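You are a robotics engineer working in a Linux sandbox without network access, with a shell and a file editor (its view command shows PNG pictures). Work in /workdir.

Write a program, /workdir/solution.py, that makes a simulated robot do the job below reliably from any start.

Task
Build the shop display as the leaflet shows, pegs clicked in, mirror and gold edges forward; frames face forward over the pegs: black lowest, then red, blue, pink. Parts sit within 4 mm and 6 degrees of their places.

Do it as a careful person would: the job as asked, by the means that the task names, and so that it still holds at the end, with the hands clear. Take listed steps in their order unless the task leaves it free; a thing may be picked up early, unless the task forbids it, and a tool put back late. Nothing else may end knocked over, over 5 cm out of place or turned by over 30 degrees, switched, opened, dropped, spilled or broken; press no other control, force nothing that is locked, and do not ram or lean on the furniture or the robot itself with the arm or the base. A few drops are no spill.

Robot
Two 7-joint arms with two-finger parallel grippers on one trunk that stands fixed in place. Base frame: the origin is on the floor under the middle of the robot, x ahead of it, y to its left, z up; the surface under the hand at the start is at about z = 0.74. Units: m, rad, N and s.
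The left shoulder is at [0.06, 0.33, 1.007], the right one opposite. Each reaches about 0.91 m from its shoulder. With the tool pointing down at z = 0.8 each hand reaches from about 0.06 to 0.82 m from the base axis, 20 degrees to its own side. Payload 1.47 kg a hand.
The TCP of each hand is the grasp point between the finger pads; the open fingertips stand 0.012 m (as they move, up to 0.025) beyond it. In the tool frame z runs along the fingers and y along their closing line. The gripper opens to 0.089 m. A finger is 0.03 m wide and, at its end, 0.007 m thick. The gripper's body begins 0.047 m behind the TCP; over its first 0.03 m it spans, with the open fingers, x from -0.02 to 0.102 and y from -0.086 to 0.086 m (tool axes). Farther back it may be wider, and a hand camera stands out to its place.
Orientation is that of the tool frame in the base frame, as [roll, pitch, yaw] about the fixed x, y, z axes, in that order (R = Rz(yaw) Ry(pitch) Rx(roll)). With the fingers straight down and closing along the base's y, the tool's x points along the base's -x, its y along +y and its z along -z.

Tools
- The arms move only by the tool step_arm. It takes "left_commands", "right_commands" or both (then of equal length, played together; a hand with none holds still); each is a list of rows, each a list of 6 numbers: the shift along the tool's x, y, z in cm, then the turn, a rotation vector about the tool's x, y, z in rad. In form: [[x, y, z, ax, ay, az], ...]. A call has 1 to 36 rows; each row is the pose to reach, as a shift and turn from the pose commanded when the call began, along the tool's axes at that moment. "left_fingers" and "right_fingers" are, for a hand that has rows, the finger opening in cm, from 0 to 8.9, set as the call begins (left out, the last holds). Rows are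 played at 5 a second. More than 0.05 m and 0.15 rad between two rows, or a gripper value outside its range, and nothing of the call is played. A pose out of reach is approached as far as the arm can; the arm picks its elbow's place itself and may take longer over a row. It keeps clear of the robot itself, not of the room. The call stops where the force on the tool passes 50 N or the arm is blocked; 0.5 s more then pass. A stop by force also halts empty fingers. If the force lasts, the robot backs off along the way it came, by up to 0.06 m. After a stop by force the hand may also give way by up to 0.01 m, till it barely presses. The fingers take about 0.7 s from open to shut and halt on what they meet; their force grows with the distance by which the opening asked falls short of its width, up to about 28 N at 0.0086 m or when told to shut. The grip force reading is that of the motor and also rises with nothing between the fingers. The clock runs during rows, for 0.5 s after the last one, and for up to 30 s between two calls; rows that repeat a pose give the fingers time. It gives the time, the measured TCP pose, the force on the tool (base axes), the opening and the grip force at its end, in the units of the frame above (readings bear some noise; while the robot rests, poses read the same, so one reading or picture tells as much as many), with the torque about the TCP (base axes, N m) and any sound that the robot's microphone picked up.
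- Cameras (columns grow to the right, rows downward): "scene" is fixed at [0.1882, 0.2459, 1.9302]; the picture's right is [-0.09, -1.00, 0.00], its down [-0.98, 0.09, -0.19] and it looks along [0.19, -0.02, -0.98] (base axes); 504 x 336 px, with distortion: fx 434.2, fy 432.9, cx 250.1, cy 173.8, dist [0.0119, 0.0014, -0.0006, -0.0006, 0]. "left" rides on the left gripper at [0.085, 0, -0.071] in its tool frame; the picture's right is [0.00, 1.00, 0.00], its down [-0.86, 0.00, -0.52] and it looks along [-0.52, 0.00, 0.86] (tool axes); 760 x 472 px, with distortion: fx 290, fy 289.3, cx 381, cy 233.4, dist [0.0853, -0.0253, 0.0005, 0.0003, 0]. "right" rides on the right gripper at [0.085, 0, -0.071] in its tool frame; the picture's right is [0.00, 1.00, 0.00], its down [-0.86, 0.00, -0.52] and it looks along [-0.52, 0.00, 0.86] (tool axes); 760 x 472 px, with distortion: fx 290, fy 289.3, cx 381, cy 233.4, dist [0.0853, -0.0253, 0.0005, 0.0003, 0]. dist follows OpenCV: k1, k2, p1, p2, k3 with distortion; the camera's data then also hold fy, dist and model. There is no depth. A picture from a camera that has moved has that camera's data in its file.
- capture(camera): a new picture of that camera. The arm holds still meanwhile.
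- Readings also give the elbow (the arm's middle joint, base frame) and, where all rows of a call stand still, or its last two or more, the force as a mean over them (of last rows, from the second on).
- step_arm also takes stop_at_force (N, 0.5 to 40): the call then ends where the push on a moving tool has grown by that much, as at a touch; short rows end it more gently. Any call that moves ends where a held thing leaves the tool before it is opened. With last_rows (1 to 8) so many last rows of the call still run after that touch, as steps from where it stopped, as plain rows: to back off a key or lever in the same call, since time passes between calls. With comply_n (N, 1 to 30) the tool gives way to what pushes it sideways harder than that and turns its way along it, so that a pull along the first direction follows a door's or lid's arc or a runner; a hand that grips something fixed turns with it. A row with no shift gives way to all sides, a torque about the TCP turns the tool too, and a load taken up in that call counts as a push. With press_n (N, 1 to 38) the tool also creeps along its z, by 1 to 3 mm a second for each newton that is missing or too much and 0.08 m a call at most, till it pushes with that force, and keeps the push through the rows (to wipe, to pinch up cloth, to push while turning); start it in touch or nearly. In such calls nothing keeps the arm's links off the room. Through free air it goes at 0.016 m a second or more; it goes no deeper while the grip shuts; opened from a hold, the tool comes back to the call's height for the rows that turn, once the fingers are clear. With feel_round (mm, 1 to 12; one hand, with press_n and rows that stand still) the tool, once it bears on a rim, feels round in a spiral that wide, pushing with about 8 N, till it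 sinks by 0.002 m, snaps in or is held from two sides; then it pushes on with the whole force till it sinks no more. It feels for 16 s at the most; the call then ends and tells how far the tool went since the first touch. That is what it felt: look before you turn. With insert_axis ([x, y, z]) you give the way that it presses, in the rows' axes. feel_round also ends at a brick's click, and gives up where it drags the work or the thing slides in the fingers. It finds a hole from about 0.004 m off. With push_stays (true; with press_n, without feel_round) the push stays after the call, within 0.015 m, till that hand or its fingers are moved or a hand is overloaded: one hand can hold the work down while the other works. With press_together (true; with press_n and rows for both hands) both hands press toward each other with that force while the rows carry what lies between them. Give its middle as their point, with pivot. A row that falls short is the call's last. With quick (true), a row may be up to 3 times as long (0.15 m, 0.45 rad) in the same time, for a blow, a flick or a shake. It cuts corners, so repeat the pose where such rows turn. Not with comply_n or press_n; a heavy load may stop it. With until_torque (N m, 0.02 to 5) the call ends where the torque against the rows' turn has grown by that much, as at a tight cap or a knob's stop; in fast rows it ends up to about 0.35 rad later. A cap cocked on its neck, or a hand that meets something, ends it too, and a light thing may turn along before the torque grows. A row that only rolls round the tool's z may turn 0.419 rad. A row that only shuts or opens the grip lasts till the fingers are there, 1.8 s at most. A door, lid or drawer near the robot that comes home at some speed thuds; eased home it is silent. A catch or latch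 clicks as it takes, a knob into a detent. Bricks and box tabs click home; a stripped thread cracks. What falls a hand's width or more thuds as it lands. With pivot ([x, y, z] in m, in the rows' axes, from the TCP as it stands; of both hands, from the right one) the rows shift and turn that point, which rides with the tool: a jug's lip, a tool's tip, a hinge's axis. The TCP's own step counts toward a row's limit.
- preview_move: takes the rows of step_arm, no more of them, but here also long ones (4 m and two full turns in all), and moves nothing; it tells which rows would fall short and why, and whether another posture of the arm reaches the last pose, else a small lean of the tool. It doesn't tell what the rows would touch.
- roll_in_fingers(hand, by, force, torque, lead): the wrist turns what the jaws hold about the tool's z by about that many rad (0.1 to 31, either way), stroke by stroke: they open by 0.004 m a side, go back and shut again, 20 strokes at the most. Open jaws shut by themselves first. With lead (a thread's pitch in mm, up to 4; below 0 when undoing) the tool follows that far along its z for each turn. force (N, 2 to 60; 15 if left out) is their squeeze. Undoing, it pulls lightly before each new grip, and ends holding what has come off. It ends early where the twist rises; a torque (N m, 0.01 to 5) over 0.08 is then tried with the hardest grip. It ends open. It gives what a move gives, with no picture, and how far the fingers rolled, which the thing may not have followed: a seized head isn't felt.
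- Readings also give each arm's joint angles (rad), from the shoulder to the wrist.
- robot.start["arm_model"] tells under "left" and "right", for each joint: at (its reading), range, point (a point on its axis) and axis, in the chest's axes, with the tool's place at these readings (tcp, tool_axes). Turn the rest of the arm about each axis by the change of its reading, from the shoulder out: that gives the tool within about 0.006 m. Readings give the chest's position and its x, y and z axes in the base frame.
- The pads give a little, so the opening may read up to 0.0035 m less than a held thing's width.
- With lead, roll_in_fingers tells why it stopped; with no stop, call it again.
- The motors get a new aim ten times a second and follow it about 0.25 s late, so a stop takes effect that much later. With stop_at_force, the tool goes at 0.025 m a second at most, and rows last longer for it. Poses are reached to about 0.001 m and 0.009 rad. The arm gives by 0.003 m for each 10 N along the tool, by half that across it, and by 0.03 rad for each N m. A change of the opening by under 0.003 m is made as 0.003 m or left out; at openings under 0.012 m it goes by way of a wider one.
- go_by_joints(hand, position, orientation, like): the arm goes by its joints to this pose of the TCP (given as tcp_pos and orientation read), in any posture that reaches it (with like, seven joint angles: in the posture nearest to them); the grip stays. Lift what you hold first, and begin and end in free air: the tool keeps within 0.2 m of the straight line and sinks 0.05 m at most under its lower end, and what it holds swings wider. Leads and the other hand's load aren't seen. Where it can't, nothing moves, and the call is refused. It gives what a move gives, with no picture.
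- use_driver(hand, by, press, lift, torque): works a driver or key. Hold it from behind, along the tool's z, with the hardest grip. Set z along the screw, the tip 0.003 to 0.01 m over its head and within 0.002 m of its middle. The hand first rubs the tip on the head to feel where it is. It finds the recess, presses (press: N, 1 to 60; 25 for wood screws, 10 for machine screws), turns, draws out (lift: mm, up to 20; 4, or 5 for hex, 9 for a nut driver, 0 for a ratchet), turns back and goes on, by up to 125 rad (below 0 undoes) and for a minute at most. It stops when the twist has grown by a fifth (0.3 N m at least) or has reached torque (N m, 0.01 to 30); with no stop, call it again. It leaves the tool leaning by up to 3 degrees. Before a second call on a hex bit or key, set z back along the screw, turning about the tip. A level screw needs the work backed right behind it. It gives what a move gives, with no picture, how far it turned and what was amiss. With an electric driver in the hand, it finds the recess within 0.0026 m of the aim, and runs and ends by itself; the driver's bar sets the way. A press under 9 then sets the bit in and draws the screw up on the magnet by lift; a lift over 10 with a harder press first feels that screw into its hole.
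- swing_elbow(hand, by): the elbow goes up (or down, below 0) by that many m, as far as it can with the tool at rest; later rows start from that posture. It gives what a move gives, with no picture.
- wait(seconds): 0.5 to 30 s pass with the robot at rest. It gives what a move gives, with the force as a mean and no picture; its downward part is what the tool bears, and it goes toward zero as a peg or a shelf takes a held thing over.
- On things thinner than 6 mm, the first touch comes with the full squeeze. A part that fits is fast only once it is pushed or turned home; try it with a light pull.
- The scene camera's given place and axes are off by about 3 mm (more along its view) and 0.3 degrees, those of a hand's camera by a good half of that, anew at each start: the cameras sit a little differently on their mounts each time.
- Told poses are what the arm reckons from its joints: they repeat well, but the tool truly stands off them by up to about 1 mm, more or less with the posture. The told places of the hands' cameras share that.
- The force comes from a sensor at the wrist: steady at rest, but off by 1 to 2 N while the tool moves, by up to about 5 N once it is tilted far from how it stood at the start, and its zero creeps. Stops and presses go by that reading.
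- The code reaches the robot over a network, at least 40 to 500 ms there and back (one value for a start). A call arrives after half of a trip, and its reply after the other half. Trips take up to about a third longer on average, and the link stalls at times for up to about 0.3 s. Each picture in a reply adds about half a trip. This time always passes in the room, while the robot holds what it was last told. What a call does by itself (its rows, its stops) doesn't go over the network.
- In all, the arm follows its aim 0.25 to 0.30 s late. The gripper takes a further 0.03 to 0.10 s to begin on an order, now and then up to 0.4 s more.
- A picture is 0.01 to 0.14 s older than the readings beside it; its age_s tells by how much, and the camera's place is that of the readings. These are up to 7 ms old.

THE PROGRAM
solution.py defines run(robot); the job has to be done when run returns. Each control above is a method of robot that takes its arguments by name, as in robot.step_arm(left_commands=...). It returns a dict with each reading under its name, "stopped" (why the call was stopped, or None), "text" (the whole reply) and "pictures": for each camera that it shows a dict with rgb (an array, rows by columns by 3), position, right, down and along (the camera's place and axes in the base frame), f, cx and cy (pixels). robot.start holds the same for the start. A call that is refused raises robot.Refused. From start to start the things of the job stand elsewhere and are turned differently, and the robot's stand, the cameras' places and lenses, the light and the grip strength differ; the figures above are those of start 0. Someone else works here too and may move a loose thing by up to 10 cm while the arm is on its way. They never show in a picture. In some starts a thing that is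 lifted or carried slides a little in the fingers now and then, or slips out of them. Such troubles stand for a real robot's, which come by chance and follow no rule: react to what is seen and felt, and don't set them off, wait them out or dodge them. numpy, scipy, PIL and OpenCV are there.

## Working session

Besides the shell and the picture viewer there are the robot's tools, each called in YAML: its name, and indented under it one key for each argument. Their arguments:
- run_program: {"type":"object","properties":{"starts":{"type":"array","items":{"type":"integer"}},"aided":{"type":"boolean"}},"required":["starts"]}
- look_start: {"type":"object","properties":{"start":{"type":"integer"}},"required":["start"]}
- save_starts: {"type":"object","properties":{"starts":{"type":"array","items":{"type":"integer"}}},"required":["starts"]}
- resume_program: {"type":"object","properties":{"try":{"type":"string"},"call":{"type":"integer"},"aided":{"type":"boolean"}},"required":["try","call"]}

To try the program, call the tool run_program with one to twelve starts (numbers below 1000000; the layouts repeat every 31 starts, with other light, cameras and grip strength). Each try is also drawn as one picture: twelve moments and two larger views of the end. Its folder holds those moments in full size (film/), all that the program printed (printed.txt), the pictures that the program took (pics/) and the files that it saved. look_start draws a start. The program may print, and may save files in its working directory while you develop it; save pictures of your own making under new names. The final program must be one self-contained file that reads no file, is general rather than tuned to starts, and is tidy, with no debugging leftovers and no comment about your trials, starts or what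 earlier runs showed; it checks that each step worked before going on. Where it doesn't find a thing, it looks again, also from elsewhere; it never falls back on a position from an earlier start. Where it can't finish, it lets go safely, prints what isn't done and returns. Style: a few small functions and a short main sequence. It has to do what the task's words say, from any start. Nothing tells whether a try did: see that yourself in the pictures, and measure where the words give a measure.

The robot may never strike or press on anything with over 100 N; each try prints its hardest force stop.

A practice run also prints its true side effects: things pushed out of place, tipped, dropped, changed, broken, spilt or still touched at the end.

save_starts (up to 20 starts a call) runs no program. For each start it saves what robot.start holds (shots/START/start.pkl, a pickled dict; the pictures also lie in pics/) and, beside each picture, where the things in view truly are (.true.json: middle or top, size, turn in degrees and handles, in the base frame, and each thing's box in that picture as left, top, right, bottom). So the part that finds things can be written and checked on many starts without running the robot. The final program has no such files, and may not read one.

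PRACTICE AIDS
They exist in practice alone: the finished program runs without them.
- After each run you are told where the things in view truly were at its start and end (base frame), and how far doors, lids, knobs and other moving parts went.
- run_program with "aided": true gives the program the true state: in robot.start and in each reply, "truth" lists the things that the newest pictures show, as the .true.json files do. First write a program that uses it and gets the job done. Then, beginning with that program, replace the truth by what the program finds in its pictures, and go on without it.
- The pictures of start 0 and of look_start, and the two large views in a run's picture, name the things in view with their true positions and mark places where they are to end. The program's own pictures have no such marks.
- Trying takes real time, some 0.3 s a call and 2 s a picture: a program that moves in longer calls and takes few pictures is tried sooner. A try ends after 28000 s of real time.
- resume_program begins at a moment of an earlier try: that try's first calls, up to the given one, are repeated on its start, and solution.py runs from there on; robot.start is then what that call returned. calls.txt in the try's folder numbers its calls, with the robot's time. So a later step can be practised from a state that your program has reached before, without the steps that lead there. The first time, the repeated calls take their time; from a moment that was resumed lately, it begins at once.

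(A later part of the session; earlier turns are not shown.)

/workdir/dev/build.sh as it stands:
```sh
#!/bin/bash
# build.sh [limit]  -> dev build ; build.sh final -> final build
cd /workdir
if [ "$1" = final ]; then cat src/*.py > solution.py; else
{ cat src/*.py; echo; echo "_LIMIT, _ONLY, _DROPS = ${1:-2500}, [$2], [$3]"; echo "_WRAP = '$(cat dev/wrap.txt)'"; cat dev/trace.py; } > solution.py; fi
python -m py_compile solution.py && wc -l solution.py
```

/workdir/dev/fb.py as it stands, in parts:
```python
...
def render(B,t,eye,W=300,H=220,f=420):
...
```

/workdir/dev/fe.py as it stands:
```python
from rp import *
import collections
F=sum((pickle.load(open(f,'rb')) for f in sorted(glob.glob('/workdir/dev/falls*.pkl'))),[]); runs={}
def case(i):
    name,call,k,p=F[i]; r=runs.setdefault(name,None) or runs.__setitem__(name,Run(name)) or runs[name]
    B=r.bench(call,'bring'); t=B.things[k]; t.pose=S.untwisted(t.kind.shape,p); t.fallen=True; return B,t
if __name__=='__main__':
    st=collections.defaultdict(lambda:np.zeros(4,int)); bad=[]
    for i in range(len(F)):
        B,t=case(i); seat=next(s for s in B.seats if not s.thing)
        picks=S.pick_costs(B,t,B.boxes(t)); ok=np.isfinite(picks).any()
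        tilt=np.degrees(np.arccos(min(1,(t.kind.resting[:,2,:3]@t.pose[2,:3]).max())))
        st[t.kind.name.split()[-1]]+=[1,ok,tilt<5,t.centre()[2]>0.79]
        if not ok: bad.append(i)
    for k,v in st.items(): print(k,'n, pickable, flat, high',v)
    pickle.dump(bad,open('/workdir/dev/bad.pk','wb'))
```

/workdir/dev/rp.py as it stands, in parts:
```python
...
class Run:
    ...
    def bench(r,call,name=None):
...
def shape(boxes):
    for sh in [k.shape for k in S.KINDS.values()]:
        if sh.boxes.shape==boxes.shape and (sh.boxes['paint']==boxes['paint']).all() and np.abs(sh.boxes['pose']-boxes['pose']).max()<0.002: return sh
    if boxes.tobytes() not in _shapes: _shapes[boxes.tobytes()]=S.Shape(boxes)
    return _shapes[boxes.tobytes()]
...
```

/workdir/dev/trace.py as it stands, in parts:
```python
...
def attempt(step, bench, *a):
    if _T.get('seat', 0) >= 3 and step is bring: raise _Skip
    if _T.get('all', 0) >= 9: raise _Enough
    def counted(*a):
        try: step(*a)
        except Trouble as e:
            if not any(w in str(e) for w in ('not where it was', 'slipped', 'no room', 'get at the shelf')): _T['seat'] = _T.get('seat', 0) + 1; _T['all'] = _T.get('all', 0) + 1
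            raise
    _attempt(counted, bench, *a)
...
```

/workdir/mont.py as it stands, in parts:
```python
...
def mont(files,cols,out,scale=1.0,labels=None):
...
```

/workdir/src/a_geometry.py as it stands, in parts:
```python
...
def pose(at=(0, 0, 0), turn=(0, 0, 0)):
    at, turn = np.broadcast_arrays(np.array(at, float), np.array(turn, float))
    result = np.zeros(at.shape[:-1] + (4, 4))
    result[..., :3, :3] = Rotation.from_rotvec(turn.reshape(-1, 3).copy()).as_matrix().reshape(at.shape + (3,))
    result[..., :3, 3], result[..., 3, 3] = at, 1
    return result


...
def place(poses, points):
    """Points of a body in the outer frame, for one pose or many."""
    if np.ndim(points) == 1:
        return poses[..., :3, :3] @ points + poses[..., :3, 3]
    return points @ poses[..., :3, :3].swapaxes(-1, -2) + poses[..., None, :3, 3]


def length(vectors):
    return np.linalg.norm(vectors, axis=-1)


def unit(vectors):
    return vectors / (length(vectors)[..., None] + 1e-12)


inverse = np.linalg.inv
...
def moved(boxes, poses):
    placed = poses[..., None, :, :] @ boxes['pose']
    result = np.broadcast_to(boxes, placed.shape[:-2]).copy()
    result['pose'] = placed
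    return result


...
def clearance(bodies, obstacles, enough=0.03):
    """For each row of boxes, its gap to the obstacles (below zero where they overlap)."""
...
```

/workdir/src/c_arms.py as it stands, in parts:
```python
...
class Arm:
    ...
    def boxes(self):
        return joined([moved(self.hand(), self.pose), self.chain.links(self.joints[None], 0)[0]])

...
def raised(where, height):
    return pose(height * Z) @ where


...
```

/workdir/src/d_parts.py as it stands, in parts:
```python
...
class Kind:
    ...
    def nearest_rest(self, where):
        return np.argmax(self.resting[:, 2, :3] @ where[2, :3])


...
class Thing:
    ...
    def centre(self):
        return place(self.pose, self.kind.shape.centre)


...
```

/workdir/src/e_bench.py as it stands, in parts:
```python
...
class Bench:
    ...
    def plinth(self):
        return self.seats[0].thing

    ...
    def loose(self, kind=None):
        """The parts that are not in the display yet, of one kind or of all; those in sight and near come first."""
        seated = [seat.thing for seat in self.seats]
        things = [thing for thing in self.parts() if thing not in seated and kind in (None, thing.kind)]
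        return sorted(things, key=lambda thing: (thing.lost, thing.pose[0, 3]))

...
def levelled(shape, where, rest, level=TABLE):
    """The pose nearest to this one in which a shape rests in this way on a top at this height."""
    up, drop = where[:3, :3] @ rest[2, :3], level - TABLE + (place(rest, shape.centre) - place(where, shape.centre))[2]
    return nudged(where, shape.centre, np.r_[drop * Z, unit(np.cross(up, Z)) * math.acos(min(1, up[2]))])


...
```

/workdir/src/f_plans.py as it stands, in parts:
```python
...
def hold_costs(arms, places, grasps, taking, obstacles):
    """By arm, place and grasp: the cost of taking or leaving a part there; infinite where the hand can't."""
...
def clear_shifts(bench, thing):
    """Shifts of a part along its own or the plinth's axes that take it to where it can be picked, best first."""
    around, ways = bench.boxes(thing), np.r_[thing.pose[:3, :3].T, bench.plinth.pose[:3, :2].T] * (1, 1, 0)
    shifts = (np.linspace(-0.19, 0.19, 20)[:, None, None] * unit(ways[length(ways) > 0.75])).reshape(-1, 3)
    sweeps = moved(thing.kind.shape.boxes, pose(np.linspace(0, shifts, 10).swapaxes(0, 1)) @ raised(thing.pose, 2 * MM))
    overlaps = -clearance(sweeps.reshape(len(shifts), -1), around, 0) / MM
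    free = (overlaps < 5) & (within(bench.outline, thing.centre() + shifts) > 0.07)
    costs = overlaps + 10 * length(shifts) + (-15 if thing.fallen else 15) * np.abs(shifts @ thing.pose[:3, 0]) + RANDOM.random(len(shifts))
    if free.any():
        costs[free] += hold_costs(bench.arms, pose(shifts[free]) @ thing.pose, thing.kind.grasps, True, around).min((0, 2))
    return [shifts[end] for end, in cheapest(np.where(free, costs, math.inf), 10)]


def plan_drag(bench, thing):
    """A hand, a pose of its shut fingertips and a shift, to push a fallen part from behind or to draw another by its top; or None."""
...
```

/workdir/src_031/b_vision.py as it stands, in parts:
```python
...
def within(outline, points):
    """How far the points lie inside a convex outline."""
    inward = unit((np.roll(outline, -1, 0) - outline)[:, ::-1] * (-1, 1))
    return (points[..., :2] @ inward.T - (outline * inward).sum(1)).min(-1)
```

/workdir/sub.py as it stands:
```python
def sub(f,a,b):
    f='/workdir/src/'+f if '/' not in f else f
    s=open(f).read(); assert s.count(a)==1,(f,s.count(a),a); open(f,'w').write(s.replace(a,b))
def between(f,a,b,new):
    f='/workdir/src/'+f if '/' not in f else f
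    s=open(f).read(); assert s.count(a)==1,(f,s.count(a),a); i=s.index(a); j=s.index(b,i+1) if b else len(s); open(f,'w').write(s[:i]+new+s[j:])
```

```bash
cd /workdir; cat dev/cs2.py; cat dev/rp.py | head -50; cat dev/fb.py
```

```text
from fb import *
for run in ('030_64','031_64','031_69','031_76','031_88'):
    seen=set(); r=Run(run)
    for l in open(r.dir+'/log.txt'):
        m=re.search(r'#(\d+) +(?:dislodge|unblock) (.*?)@\((.*?)\)',l)
        if m and (m[2],int(m[3].split()[0])//15) not in seen and int(m[1])>100:
            seen.add((m[2],int(m[3].split()[0])//15)); B=r.bench(int(m[1]),'bring'); c=np.array(m[3].split(),float)/1000
            t=min(B.things,key=lambda t:S.length(t.centre()-c))
            for o in B.loose():
                if o is not t and o.fallen: o.missing=True
            t0=time.time(); gs=S.varied(S.RANDOM.choice(t.kind.grasps[(t.pose@t.kind.grasps['entry'])[:,2,2]<0.1],12000),t.kind.shape)
            g=S.hold_costs(B.arms,t.pose[None],gs,True,B.boxes(t)); p=S.plan_drag(B,t)
            print(run,m[1],m[2],t.fallen,'varied',np.isfinite(g).sum(),round(g.min(),1),'drag',p and (p[0].side,(p[2]*1000).round(),((S.place(p[1],0.024*S.Z)-c)*1000).round(),p[1][:3,2].round(1)),f'{time.time()-t0:.1f}s',flush=True)
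# replay helpers for traced runs
import sys; sys.path.insert(0,'/workdir'); sys.path.insert(0,'/workdir/dev')
from dv import *; from geo import loadpic; from mont import mont; import pickle,re,time
S=load('h'); np.set_printoptions(precision=2,suppress=True,linewidth=170)
class Run:
    def __init__(r,name):
        r.dir='/workdir/runs/'+(name if 'start' in name else name.replace('_','_start')); r.ev=[]; f=open(r.dir+'/events.pkl','rb')
        while True:
            try: r.ev.append(pickle.load(f))
            except Exception: break
        mine=[f'{int(m[1]):03d}_{m[2]}' for m in (re.match(r'\s*\d+ #(\d+)\s+picture (\w+)',l) for l in open(r.dir+'/log.txt')) if m]
        files=sorted((p[:-4] for p in glob.glob(r.dir+'/pics/*.png') if not p.split('/')[-1].startswith('000')),key=lambda p:int(p.split('/')[-1].split('_')[0]))
        r.files=dict(zip(mine,files)); r.cache={}
    def view(r,v):
        key=(v[0],v[1].tobytes())
        if key not in r.cache: r.cache[key]=S.View(loadpic(r.files[v[0]]),*v[1:])
        return r.cache[key]
    def at(r,call,kind=None): return [e for e in r.ev if e['call']==call and e['kind']!='state' and kind in (None,e['kind'])]
    def args(r,e): return shape(e['boxes']),[r.view(v) for v in e['views']],e['others'],*[S.Play(**a) if isinstance(a,dict) else a for a in e['args']]
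    def pic(r,call): return [f for k,f in r.files.items() if int(k.split('_')[0])==call][0]+'.png'
    def bench(r,call,name=None):
        e=[e for e in r.ev if e['kind']=='state' and e['call']<=call and name in (None,e['name'])][-1]; s=int(r.dir.split('start')[1])%31
        class R: start=pickle.load(open(f'/workdir/shots/{s}/start.pkl','rb'))
        B=S.Bench(R); B.outline=e['outline']; kinds={**S.KINDS,**{k.name:k for g in S.STOCK for k,_ in g}}
        for n,p,l,f,k in e['things']:
            B.things.append(S.Thing(kinds[n],p,l,f))
            if k is not None: B.seats[k].thing=B.things[-1]
        for a,(aim,q,w,m,g) in zip(B.arms,e['arms']): a.aim=a.pose=aim; a.joints=q; a.width=w; a.mount=m; a.gain=g
        return B
_shapes={}
def shape(boxes):
    for sh in [k.shape for k in S.KINDS.values()]:
        if sh.boxes.shape==boxes.shape and (sh.boxes['paint']==boxes['paint']).all() and np.abs(sh.boxes['pose']-boxes['pose']).max()<0.002: return sh
    if boxes.tobytes() not in _shapes: _shapes[boxes.tobytes()]=S.Shape(boxes)
    return _shapes[boxes.tobytes()]
def ov(v,items,others=None,sc=2,crop=True,pad=40):
    im=overlay(S,v,items,others,sc)[::-1,::-1]
    if crop:
        px,d=v.project(np.concatenate([S.place(T,sh.corners) for sh,T in items])); px=px[d>0.02]
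        if len(px):
            a=np.clip(px.min(0)-pad,0,[700,420]).astype(int)*sc; b=np.maximum(np.clip(px.max(0)+pad,0,[760,472]).astype(int)*sc,a+50); im=im[a[1]:b[1],a[0]:b[0]]
    return im.copy()
def show(r,calls,kinds=('refit','fit','find'),W=620,cols=3,out='view/a.png',pad=30):
    ims,labels=[],[]
    for c in calls:
        c,idx=(c if isinstance(c,tuple) else (c,None))
        for k,e in enumerate(r.at(c)):
            if e['kind'] in kinds and (idx is None or k==idx):
                sh,vs,others,*_=r.args(e)
                for v in vs[:3]:
from fe import *
def render(B,t,eye,W=300,H=220,f=420):
    c=t.centre(); z=S.unit(c-eye); x=S.unit(np.cross(z,S.Z)); y=np.cross(z,x)
    u,v=np.meshgrid(np.arange(W)-W/2,np.arange(H)-H/2); rays=(u.ravel()[:,None]*x+v.ravel()[:,None]*y)/f+z
    others=B.boxes(t); others=others[S.length(others['pose'][:,:3,3]-c)-S.length(others['half'])<0.2]
    boxes=S.joined([S.TOP,others,t.boxes()]); col=dict(table=(90,160,120),wood=(200,150,90),shade=(30,30,30),navy=(60,60,120),white=(235,235,235),gold=(230,190,30),grey=(150,150,150),glass=(90,110,120),teal=(0,160,160),red=(220,30,30),black=(20,20,20),blue=(30,70,240),pink=(250,160,190),purple=(130,40,160),card=(190,130,60))
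    C=np.array([col[p] for p in boxes['paint']],float); C[-len(t.boxes()):]=(255,0,255)
    im=[]
    for part in np.array_split(rays,12):
        far,k,n=S.cast(eye,part,boxes); im.append(C[k]*(0.65+0.35*(n@S.unit(np.array([-.4,.3,.9]))))[:,None])
    return np.concatenate(im).reshape(H,W,3).astype(np.uint8)[...,::-1].copy()
def sheet(ids,out='view/a.png',cols=6):
    ims,labels=[],[]
    for i in ids:
        B,t=case(i); c=t.centre(); side=np.sign((c-B.plinth.pose[:3,3])[1])
        ims.append(render(B,t,c+(-0.16,0.05*side,0.33),250,190,380)); labels.append(f'{i}')
    mont(ims,cols,out,labels=labels)
if __name__=='__main__':
    bad=pickle.load(open('/workdir/dev/bad.pk','rb'))
    ids=[i for i in bad if any(w in case(i)[1].kind.name for w in sys.argv[1].split(','))]
    sheet(ids[::max(1,len(ids)//30)][:30])
```

```bash
cd /workdir/dev; cat > cs3.py <<'E'
from fb import *
ims=[];labels=[]
for run,call in (('031_64',401),('031_69',432),('031_88',447)):
    r=Run(run); B=r.bench(call,'bring'); t=[t for t in B.loose() if t.kind.name=='name plate'][0]
    for o in B.loose():
        if o is not t and o.fallen: o.missing=True
    c=t.centre(); side=np.sign((c-B.plinth.pose[:3,3])[1])
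    print(run,t.fallen,(S.place(S.inverse(B.plinth.pose),c)*1000).round(),(S.inverse(B.plinth.pose)@t.pose)[:3,:3].round(2).tolist())
    sh=S.clear_shifts(B,t); print('shifts',np.round(np.array(sh)*1000))
    t0=time.time(); p=S.plan_drag(B,t); print(p and (p[0].side,(p[2]*1000).round()),time.time()-t0)
    for eye in (c+(-0.16,0.05*side,0.33),c+(0.0,0.01,0.45)):
        ims.append(render(B,t,eye,330,260,420)); labels.append(run)
mont(ims,2,'/workdir/view/a.png',labels=labels)
E
OMP_NUM_THREADS=1 python cs3.py
```

```text
031_64 True [115. -61.  11.] [[0.07, -0.54, 0.84], [1.0, 0.04, -0.06], [-0.0, 0.84, 0.54]]
shifts []
None 0.017924070358276367
031_69 True [-127.  -40.   11.] [[0.29, -0.5, -0.81], [0.96, 0.15, 0.25], [-0.0, -0.85, 0.53]]
shifts []
None 0.012195348739624023
031_88 True [124.  36.  12.] [[0.07, -0.54, 0.84], [1.0, 0.03, -0.06], [0.01, 0.84, 0.54]]
shifts []
None 0.021675825119018555
```

View /workdir/view/a.png

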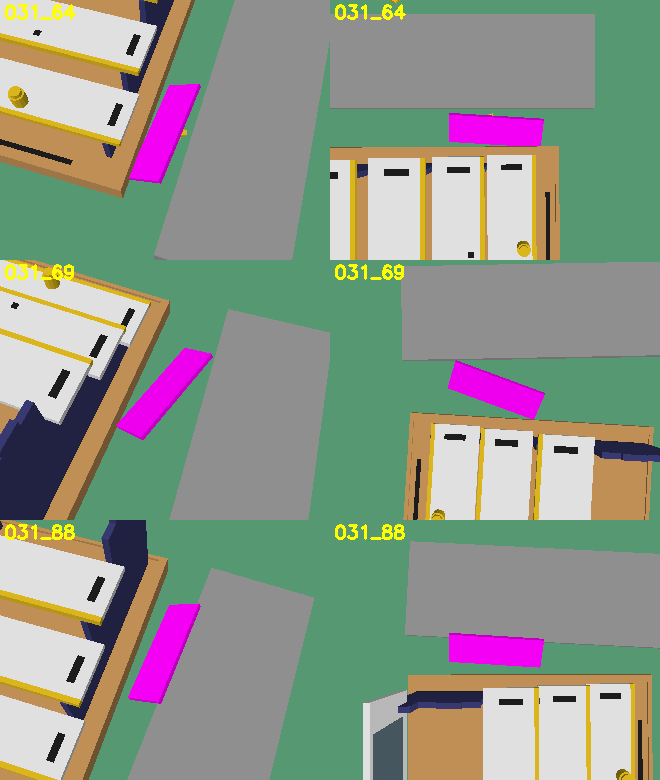

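```bash
cd /workdir/dev; cat > cs3.py <<'E'
from fb import *
MM=.001
for run,call in (('031_64',401),('031_69',432),('031_88',447)):
    r=Run(run); B=r.bench(call,'bring'); t=[t for t in B.loose() if t.kind.name=='name plate'][0]
    for o in B.loose():
        if o is not t and o.fallen: o.missing=True
    around, ways = B.boxes(t), np.r_[t.pose[:3, :3].T, B.plinth.pose[:3, :2].T] * (1, 1, 0)
    shifts = (np.linspace(-0.19, 0.19, 20)[:, None, None] * S.unit(ways[S.length(ways) > 0.75])).reshape(-1, 3)
    sweeps = S.moved(t.kind.shape.boxes, S.pose(np.linspace(0, shifts, 10).swapaxes(0, 1)) @ S.raised(t.pose, 2 * MM))
    overlaps = -S.clearance(sweeps.reshape(len(shifts), -1), around, 0) / MM
    w=S.within(B.outline, t.centre() + shifts)
    h=S.hold_costs(B.arms, S.pose(shifts) @ t.pose, t.kind.grasps, True, around).min((0, 2))
    flat=S.levelled(t.kind.shape,t.pose,t.kind.resting[t.kind.nearest_rest(t.pose)])
    h2=S.hold_costs(B.arms, S.pose(shifts) @ flat, t.kind.grasps, True, around).min((0, 2))
    print(run,(t.centre()*1000).round())
    for k in np.flatnonzero(overlaps<5): print('  ',(shifts[k]*1000).round(),round(overlaps[k],1),round(w[k],3),h[k].round(1),h2[k].round(1)) if S.length(shifts[k])>0.06 else 0
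E
OMP_NUM_THREADS=1 python cs3.py
```

```text
031_64 [401. 133. 751.]
   [-190.   12.    0.] 2.8 -0.024 inf 1.0
   [-190.   -1.    0.] 3.4 -0.024 inf 1.0
   [-170.   11.    0.] 2.8 -0.004 inf 1.0
   [-170.   -1.    0.] 3.2 -0.004 inf 1.0
   [-150.    9.    0.] 2.8 0.016 inf 1.0
   [-150.   -1.    0.] 3.1 0.016 inf 1.0
   [-130.    8.    0.] 2.8 0.036 inf 1.0
   [-130.   -1.    0.] 3.4 0.036 inf 1.0
   [-110.    7.    0.] 2.8 0.056 inf 1.3
   [-110.   -1.    0.] 3.2 0.056 inf 1.3
   [-90.   6.   0.] 2.8 0.076 inf 1.5
   [-90.  -1.   0.] 3.3 0.076 inf 1.5
   [-70.   4.   0.] 2.8 0.096 inf inf
   [-70.  -0.   0.] 3.6 0.096 inf inf
   [70. -4. -0.] 1.7 0.236 inf inf
   [70.  0. -0.] 1.7 0.236 inf inf
   [90. -6. -0.] 1.7 0.256 inf inf
   [90.  1. -0.] 1.7 0.256 inf inf
   [110.  -7.  -0.] 1.7 0.276 inf inf
   [110.   1.  -0.] 1.7 0.276 inf inf
   [130.  -8.  -0.] 1.7 0.296 inf inf
   [130.   1.  -0.] 1.7 0.296 inf inf
   [150.  -9.  -0.] 1.7 0.316 inf inf
   [150.   1.  -0.] 1.7 0.316 inf inf
   [170. -11.  -0.] 1.7 0.336 inf inf
   [170.   1.  -0.] 1.7 0.336 inf inf
   [190. -12.  -0.] 1.7 0.356 inf 4.7
   [190.   1.  -0.] 1.7 0.356 inf inf
031_69 [657. -16. 751.]
   [190. -11.  -0.] 0.4 0.284 inf inf
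   [170. -10.  -0.] 0.4 0.304 inf 2.6
   [150.  -9.  -0.] 0.4 0.324 inf 2.8
   [130.  -8.  -0.] 0.4 0.344 inf 2.8
   [110.  -7.  -0.] 0.4 0.331 inf inf
   [90. -5. -0.] 0.4 0.311 inf 4.2
   [70. -4. -0.] 0.4 0.291 inf inf
   [-70.   4.   0.] 0.4 0.152 inf inf
   [-90.   5.   0.] 0.4 0.132 inf inf
   [-110.    7.    0.] 0.4 0.112 inf inf
   [-130.    8.    0.] 0.4 0.092 inf inf
   [-150.    9.    0.] 0.4 0.072 inf inf
   [-170.   10.    0.] 0.4 0.052 inf 2.3
   [-190.   11.    0.] 0.4 0.032 inf 1.3
031_88 [599. 126. 752.]
   [-190.   12.   -0.] 0.4 0.07 inf inf
   [-190.   -1.   -0.] 4.1 0.069 inf inf
   [-170.   11.   -0.] 0.4 0.09 inf inf
   [-170.   -1.   -0.] 3.5 0.089 inf inf
   [-150.   10.   -0.] 0.4 0.11 inf inf
   [-150.   -0.   -0.] 3.0 0.109 inf inf
   [-130.    8.   -0.] 0.4 0.13 inf inf
   [-130.   -0.   -0.] 2.4 0.129 inf inf
   [-110.    7.   -0.] 0.1 0.149 inf inf
   [-110.   -0.   -0.] 1.8 0.149 inf inf
   [-90.   6.  -0.] -0.0 0.169 inf inf
   [-90.  -0.  -0.] 1.2 0.169 inf inf
   [-70.   4.  -0.] -0.0 0.189 inf inf
   [-70.  -0.  -0.] 0.6 0.189 inf inf
   [70. -4.  0.] -0.0 0.329 inf inf
   [70.  0.  0.] -0.0 0.329 inf inf
   [90. -6.  0.] -0.0 0.349 inf inf
   [90.  0.  0.] -0.0 0.349 inf inf
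   [110.  -7.   0.] -0.0 0.356 inf inf
   [110.   0.   0.] -0.0 0.356 inf inf
   [130.  -8.   0.] -0.0 0.336 inf inf
   [130.   0.   0.] -0.0 0.336 inf inf
   [150. -10.   0.] -0.0 0.316 inf inf
   [150.   0.   0.] -0.0 0.316 inf inf
   [170. -11.   0.] -0.0 0.296 inf inf
   [170.   1.   0.] -0.0 0.296 inf inf
   [190. -12.   0.] -0.0 0.276 inf inf
   [190.   1.   0.] -0.0 0.276 inf inf
```

```bash
cd /workdir; python - <<'E'
from sub import *
sub('f_plans.py',"np.linspace(-0.19, 0.19, 20)","np.linspace(-0.25, 0.25, 26)")
sub('f_plans.py',"""    if free.any():
        costs[free] += hold_costs(bench.arms, pose(shifts[free]) @ thing.pose, thing.kind.grasps, True, around).min((0, 2))
""","""    lying = levelled(thing.kind.shape, thing.pose, thing.kind.resting[thing.kind.nearest_rest(thing.pose)]) if thing.fallen else thing.pose
    if free.any():
        costs[free] += hold_costs(bench.arms, pose(shifts[free]) @ lying, thing.kind.grasps, True, around).min((0, 2))
""")
sub('f_plans.py',"thing.centre() + shifts) > 0.07)","thing.centre() + shifts) > 0.06)")
E
cd dev; OMP_NUM_THREADS=1 python cs2.py
```

```text
030_64 426 name plate True varied 50 3.5 drag ('left', array([230.,   1.,   0.]), array([-48., -11.,  19.]), array([ 0.4,  0.8, -0.5])) 1.3s
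030_64 482 red frame True varied 168 2.5 drag ('right', array([ -31., -126.,    0.]), array([32., 73., -2.]), array([ 0.2, -0.3, -0.9])) 3.4s
031_64 157 shelf True varied 0 inf drag ('left', array([207.,  36.,  -0.]), array([-92.,  -6.,  13.]), array([ 0.3, -0.8, -0.6])) 1.9s
031_64 215 shelf False varied 2 0.7 drag None 0.7s
031_64 245 shelf False varied 7 1.0 drag None 0.8s
031_64 401 name plate True varied 0 inf drag ('left', array([-90.,   6.,   0.]), array([70., -8., 14.]), array([ 0. ,  0.6, -0.8])) 1.1s
031_64 445 black frame True varied 23 6.4 drag ('left', array([-150.,   -1.,    0.]), array([63.,  5.,  1.]), array([-0.3,  0.4, -0.8])) 3.3s
031_69 249 shelf True varied 0 inf drag ('left', array([190., -12.,  -0.]), array([-105.,    2.,    2.]), array([-0.1, -0.6, -0.8])) 1.7s
031_69 432 name plate True varied 0 inf drag ('right', array([170., -10.,  -0.]), array([-58.,  19.,  14.]), array([ 0.3,  0.5, -0.8])) 1.3s
031_69 478 black frame True varied 169 2.3 drag ('right', array([190., -11.,  -0.]), array([-86.,   3.,  13.]), array([ 0.3,  0.6, -0.7])) 3.2s
031_69 520 black frame True varied 101 3.9 drag None 1.7s
031_69 536 black frame True varied 20 4.1 drag ('left', array([230., -14.,  -0.]), array([-81.,   6.,   1.]), array([ 0.6,  0.4, -0.6])) 2.6s
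031_76 141 shelf True varied 5 1.7 drag ('left', array([-50.,   1.,  -0.]), array([99., -3., 12.]), array([ 0.1, -0.7, -0.7])) 1.7s
031_76 485 name plate True varied 172 3.0 drag ('left', array([-70.,  -0.,  -0.]), array([71., -2., 23.]), array([ 0.4,  0.7, -0.6])) 1.3s
031_76 542 name plate True varied 0 inf drag ('right', array([  36., -146.,   -0.]), array([-24.,  24.,   8.]), array([ 0. ,  0.6, -0.8])) 2.6s
031_88 128 shelf True varied 0 inf drag ('left', array([-130.,   -0.,   -0.]), array([115., -15.,   5.]), array([ 0. , -0.7, -0.7])) 1.7s
031_88 447 name plate True varied 0 inf drag None 0.7s
031_88 524 black frame True varied 9 5.6 drag ('right', array([-110.,   -0.,   -0.]), array([83.,  2.,  6.]), array([-0. ,  0.3, -1. ])) 2.7s
```

```bash
cd /workdir; sed -i "s/_T.get('seat', 0) >= 3 and/_T.get('seat', 0) >= 7 and/; s/_T.get('all', 0) >= 9:/_T.get('all', 0) >= 16:/" dev/trace.py; dev/build.sh 2300; cp -r src src_032; df -h /workdir | tail -1
```

```text
2337 solution.py
/dev/vda        252G  4.0G   78G   5% /
```

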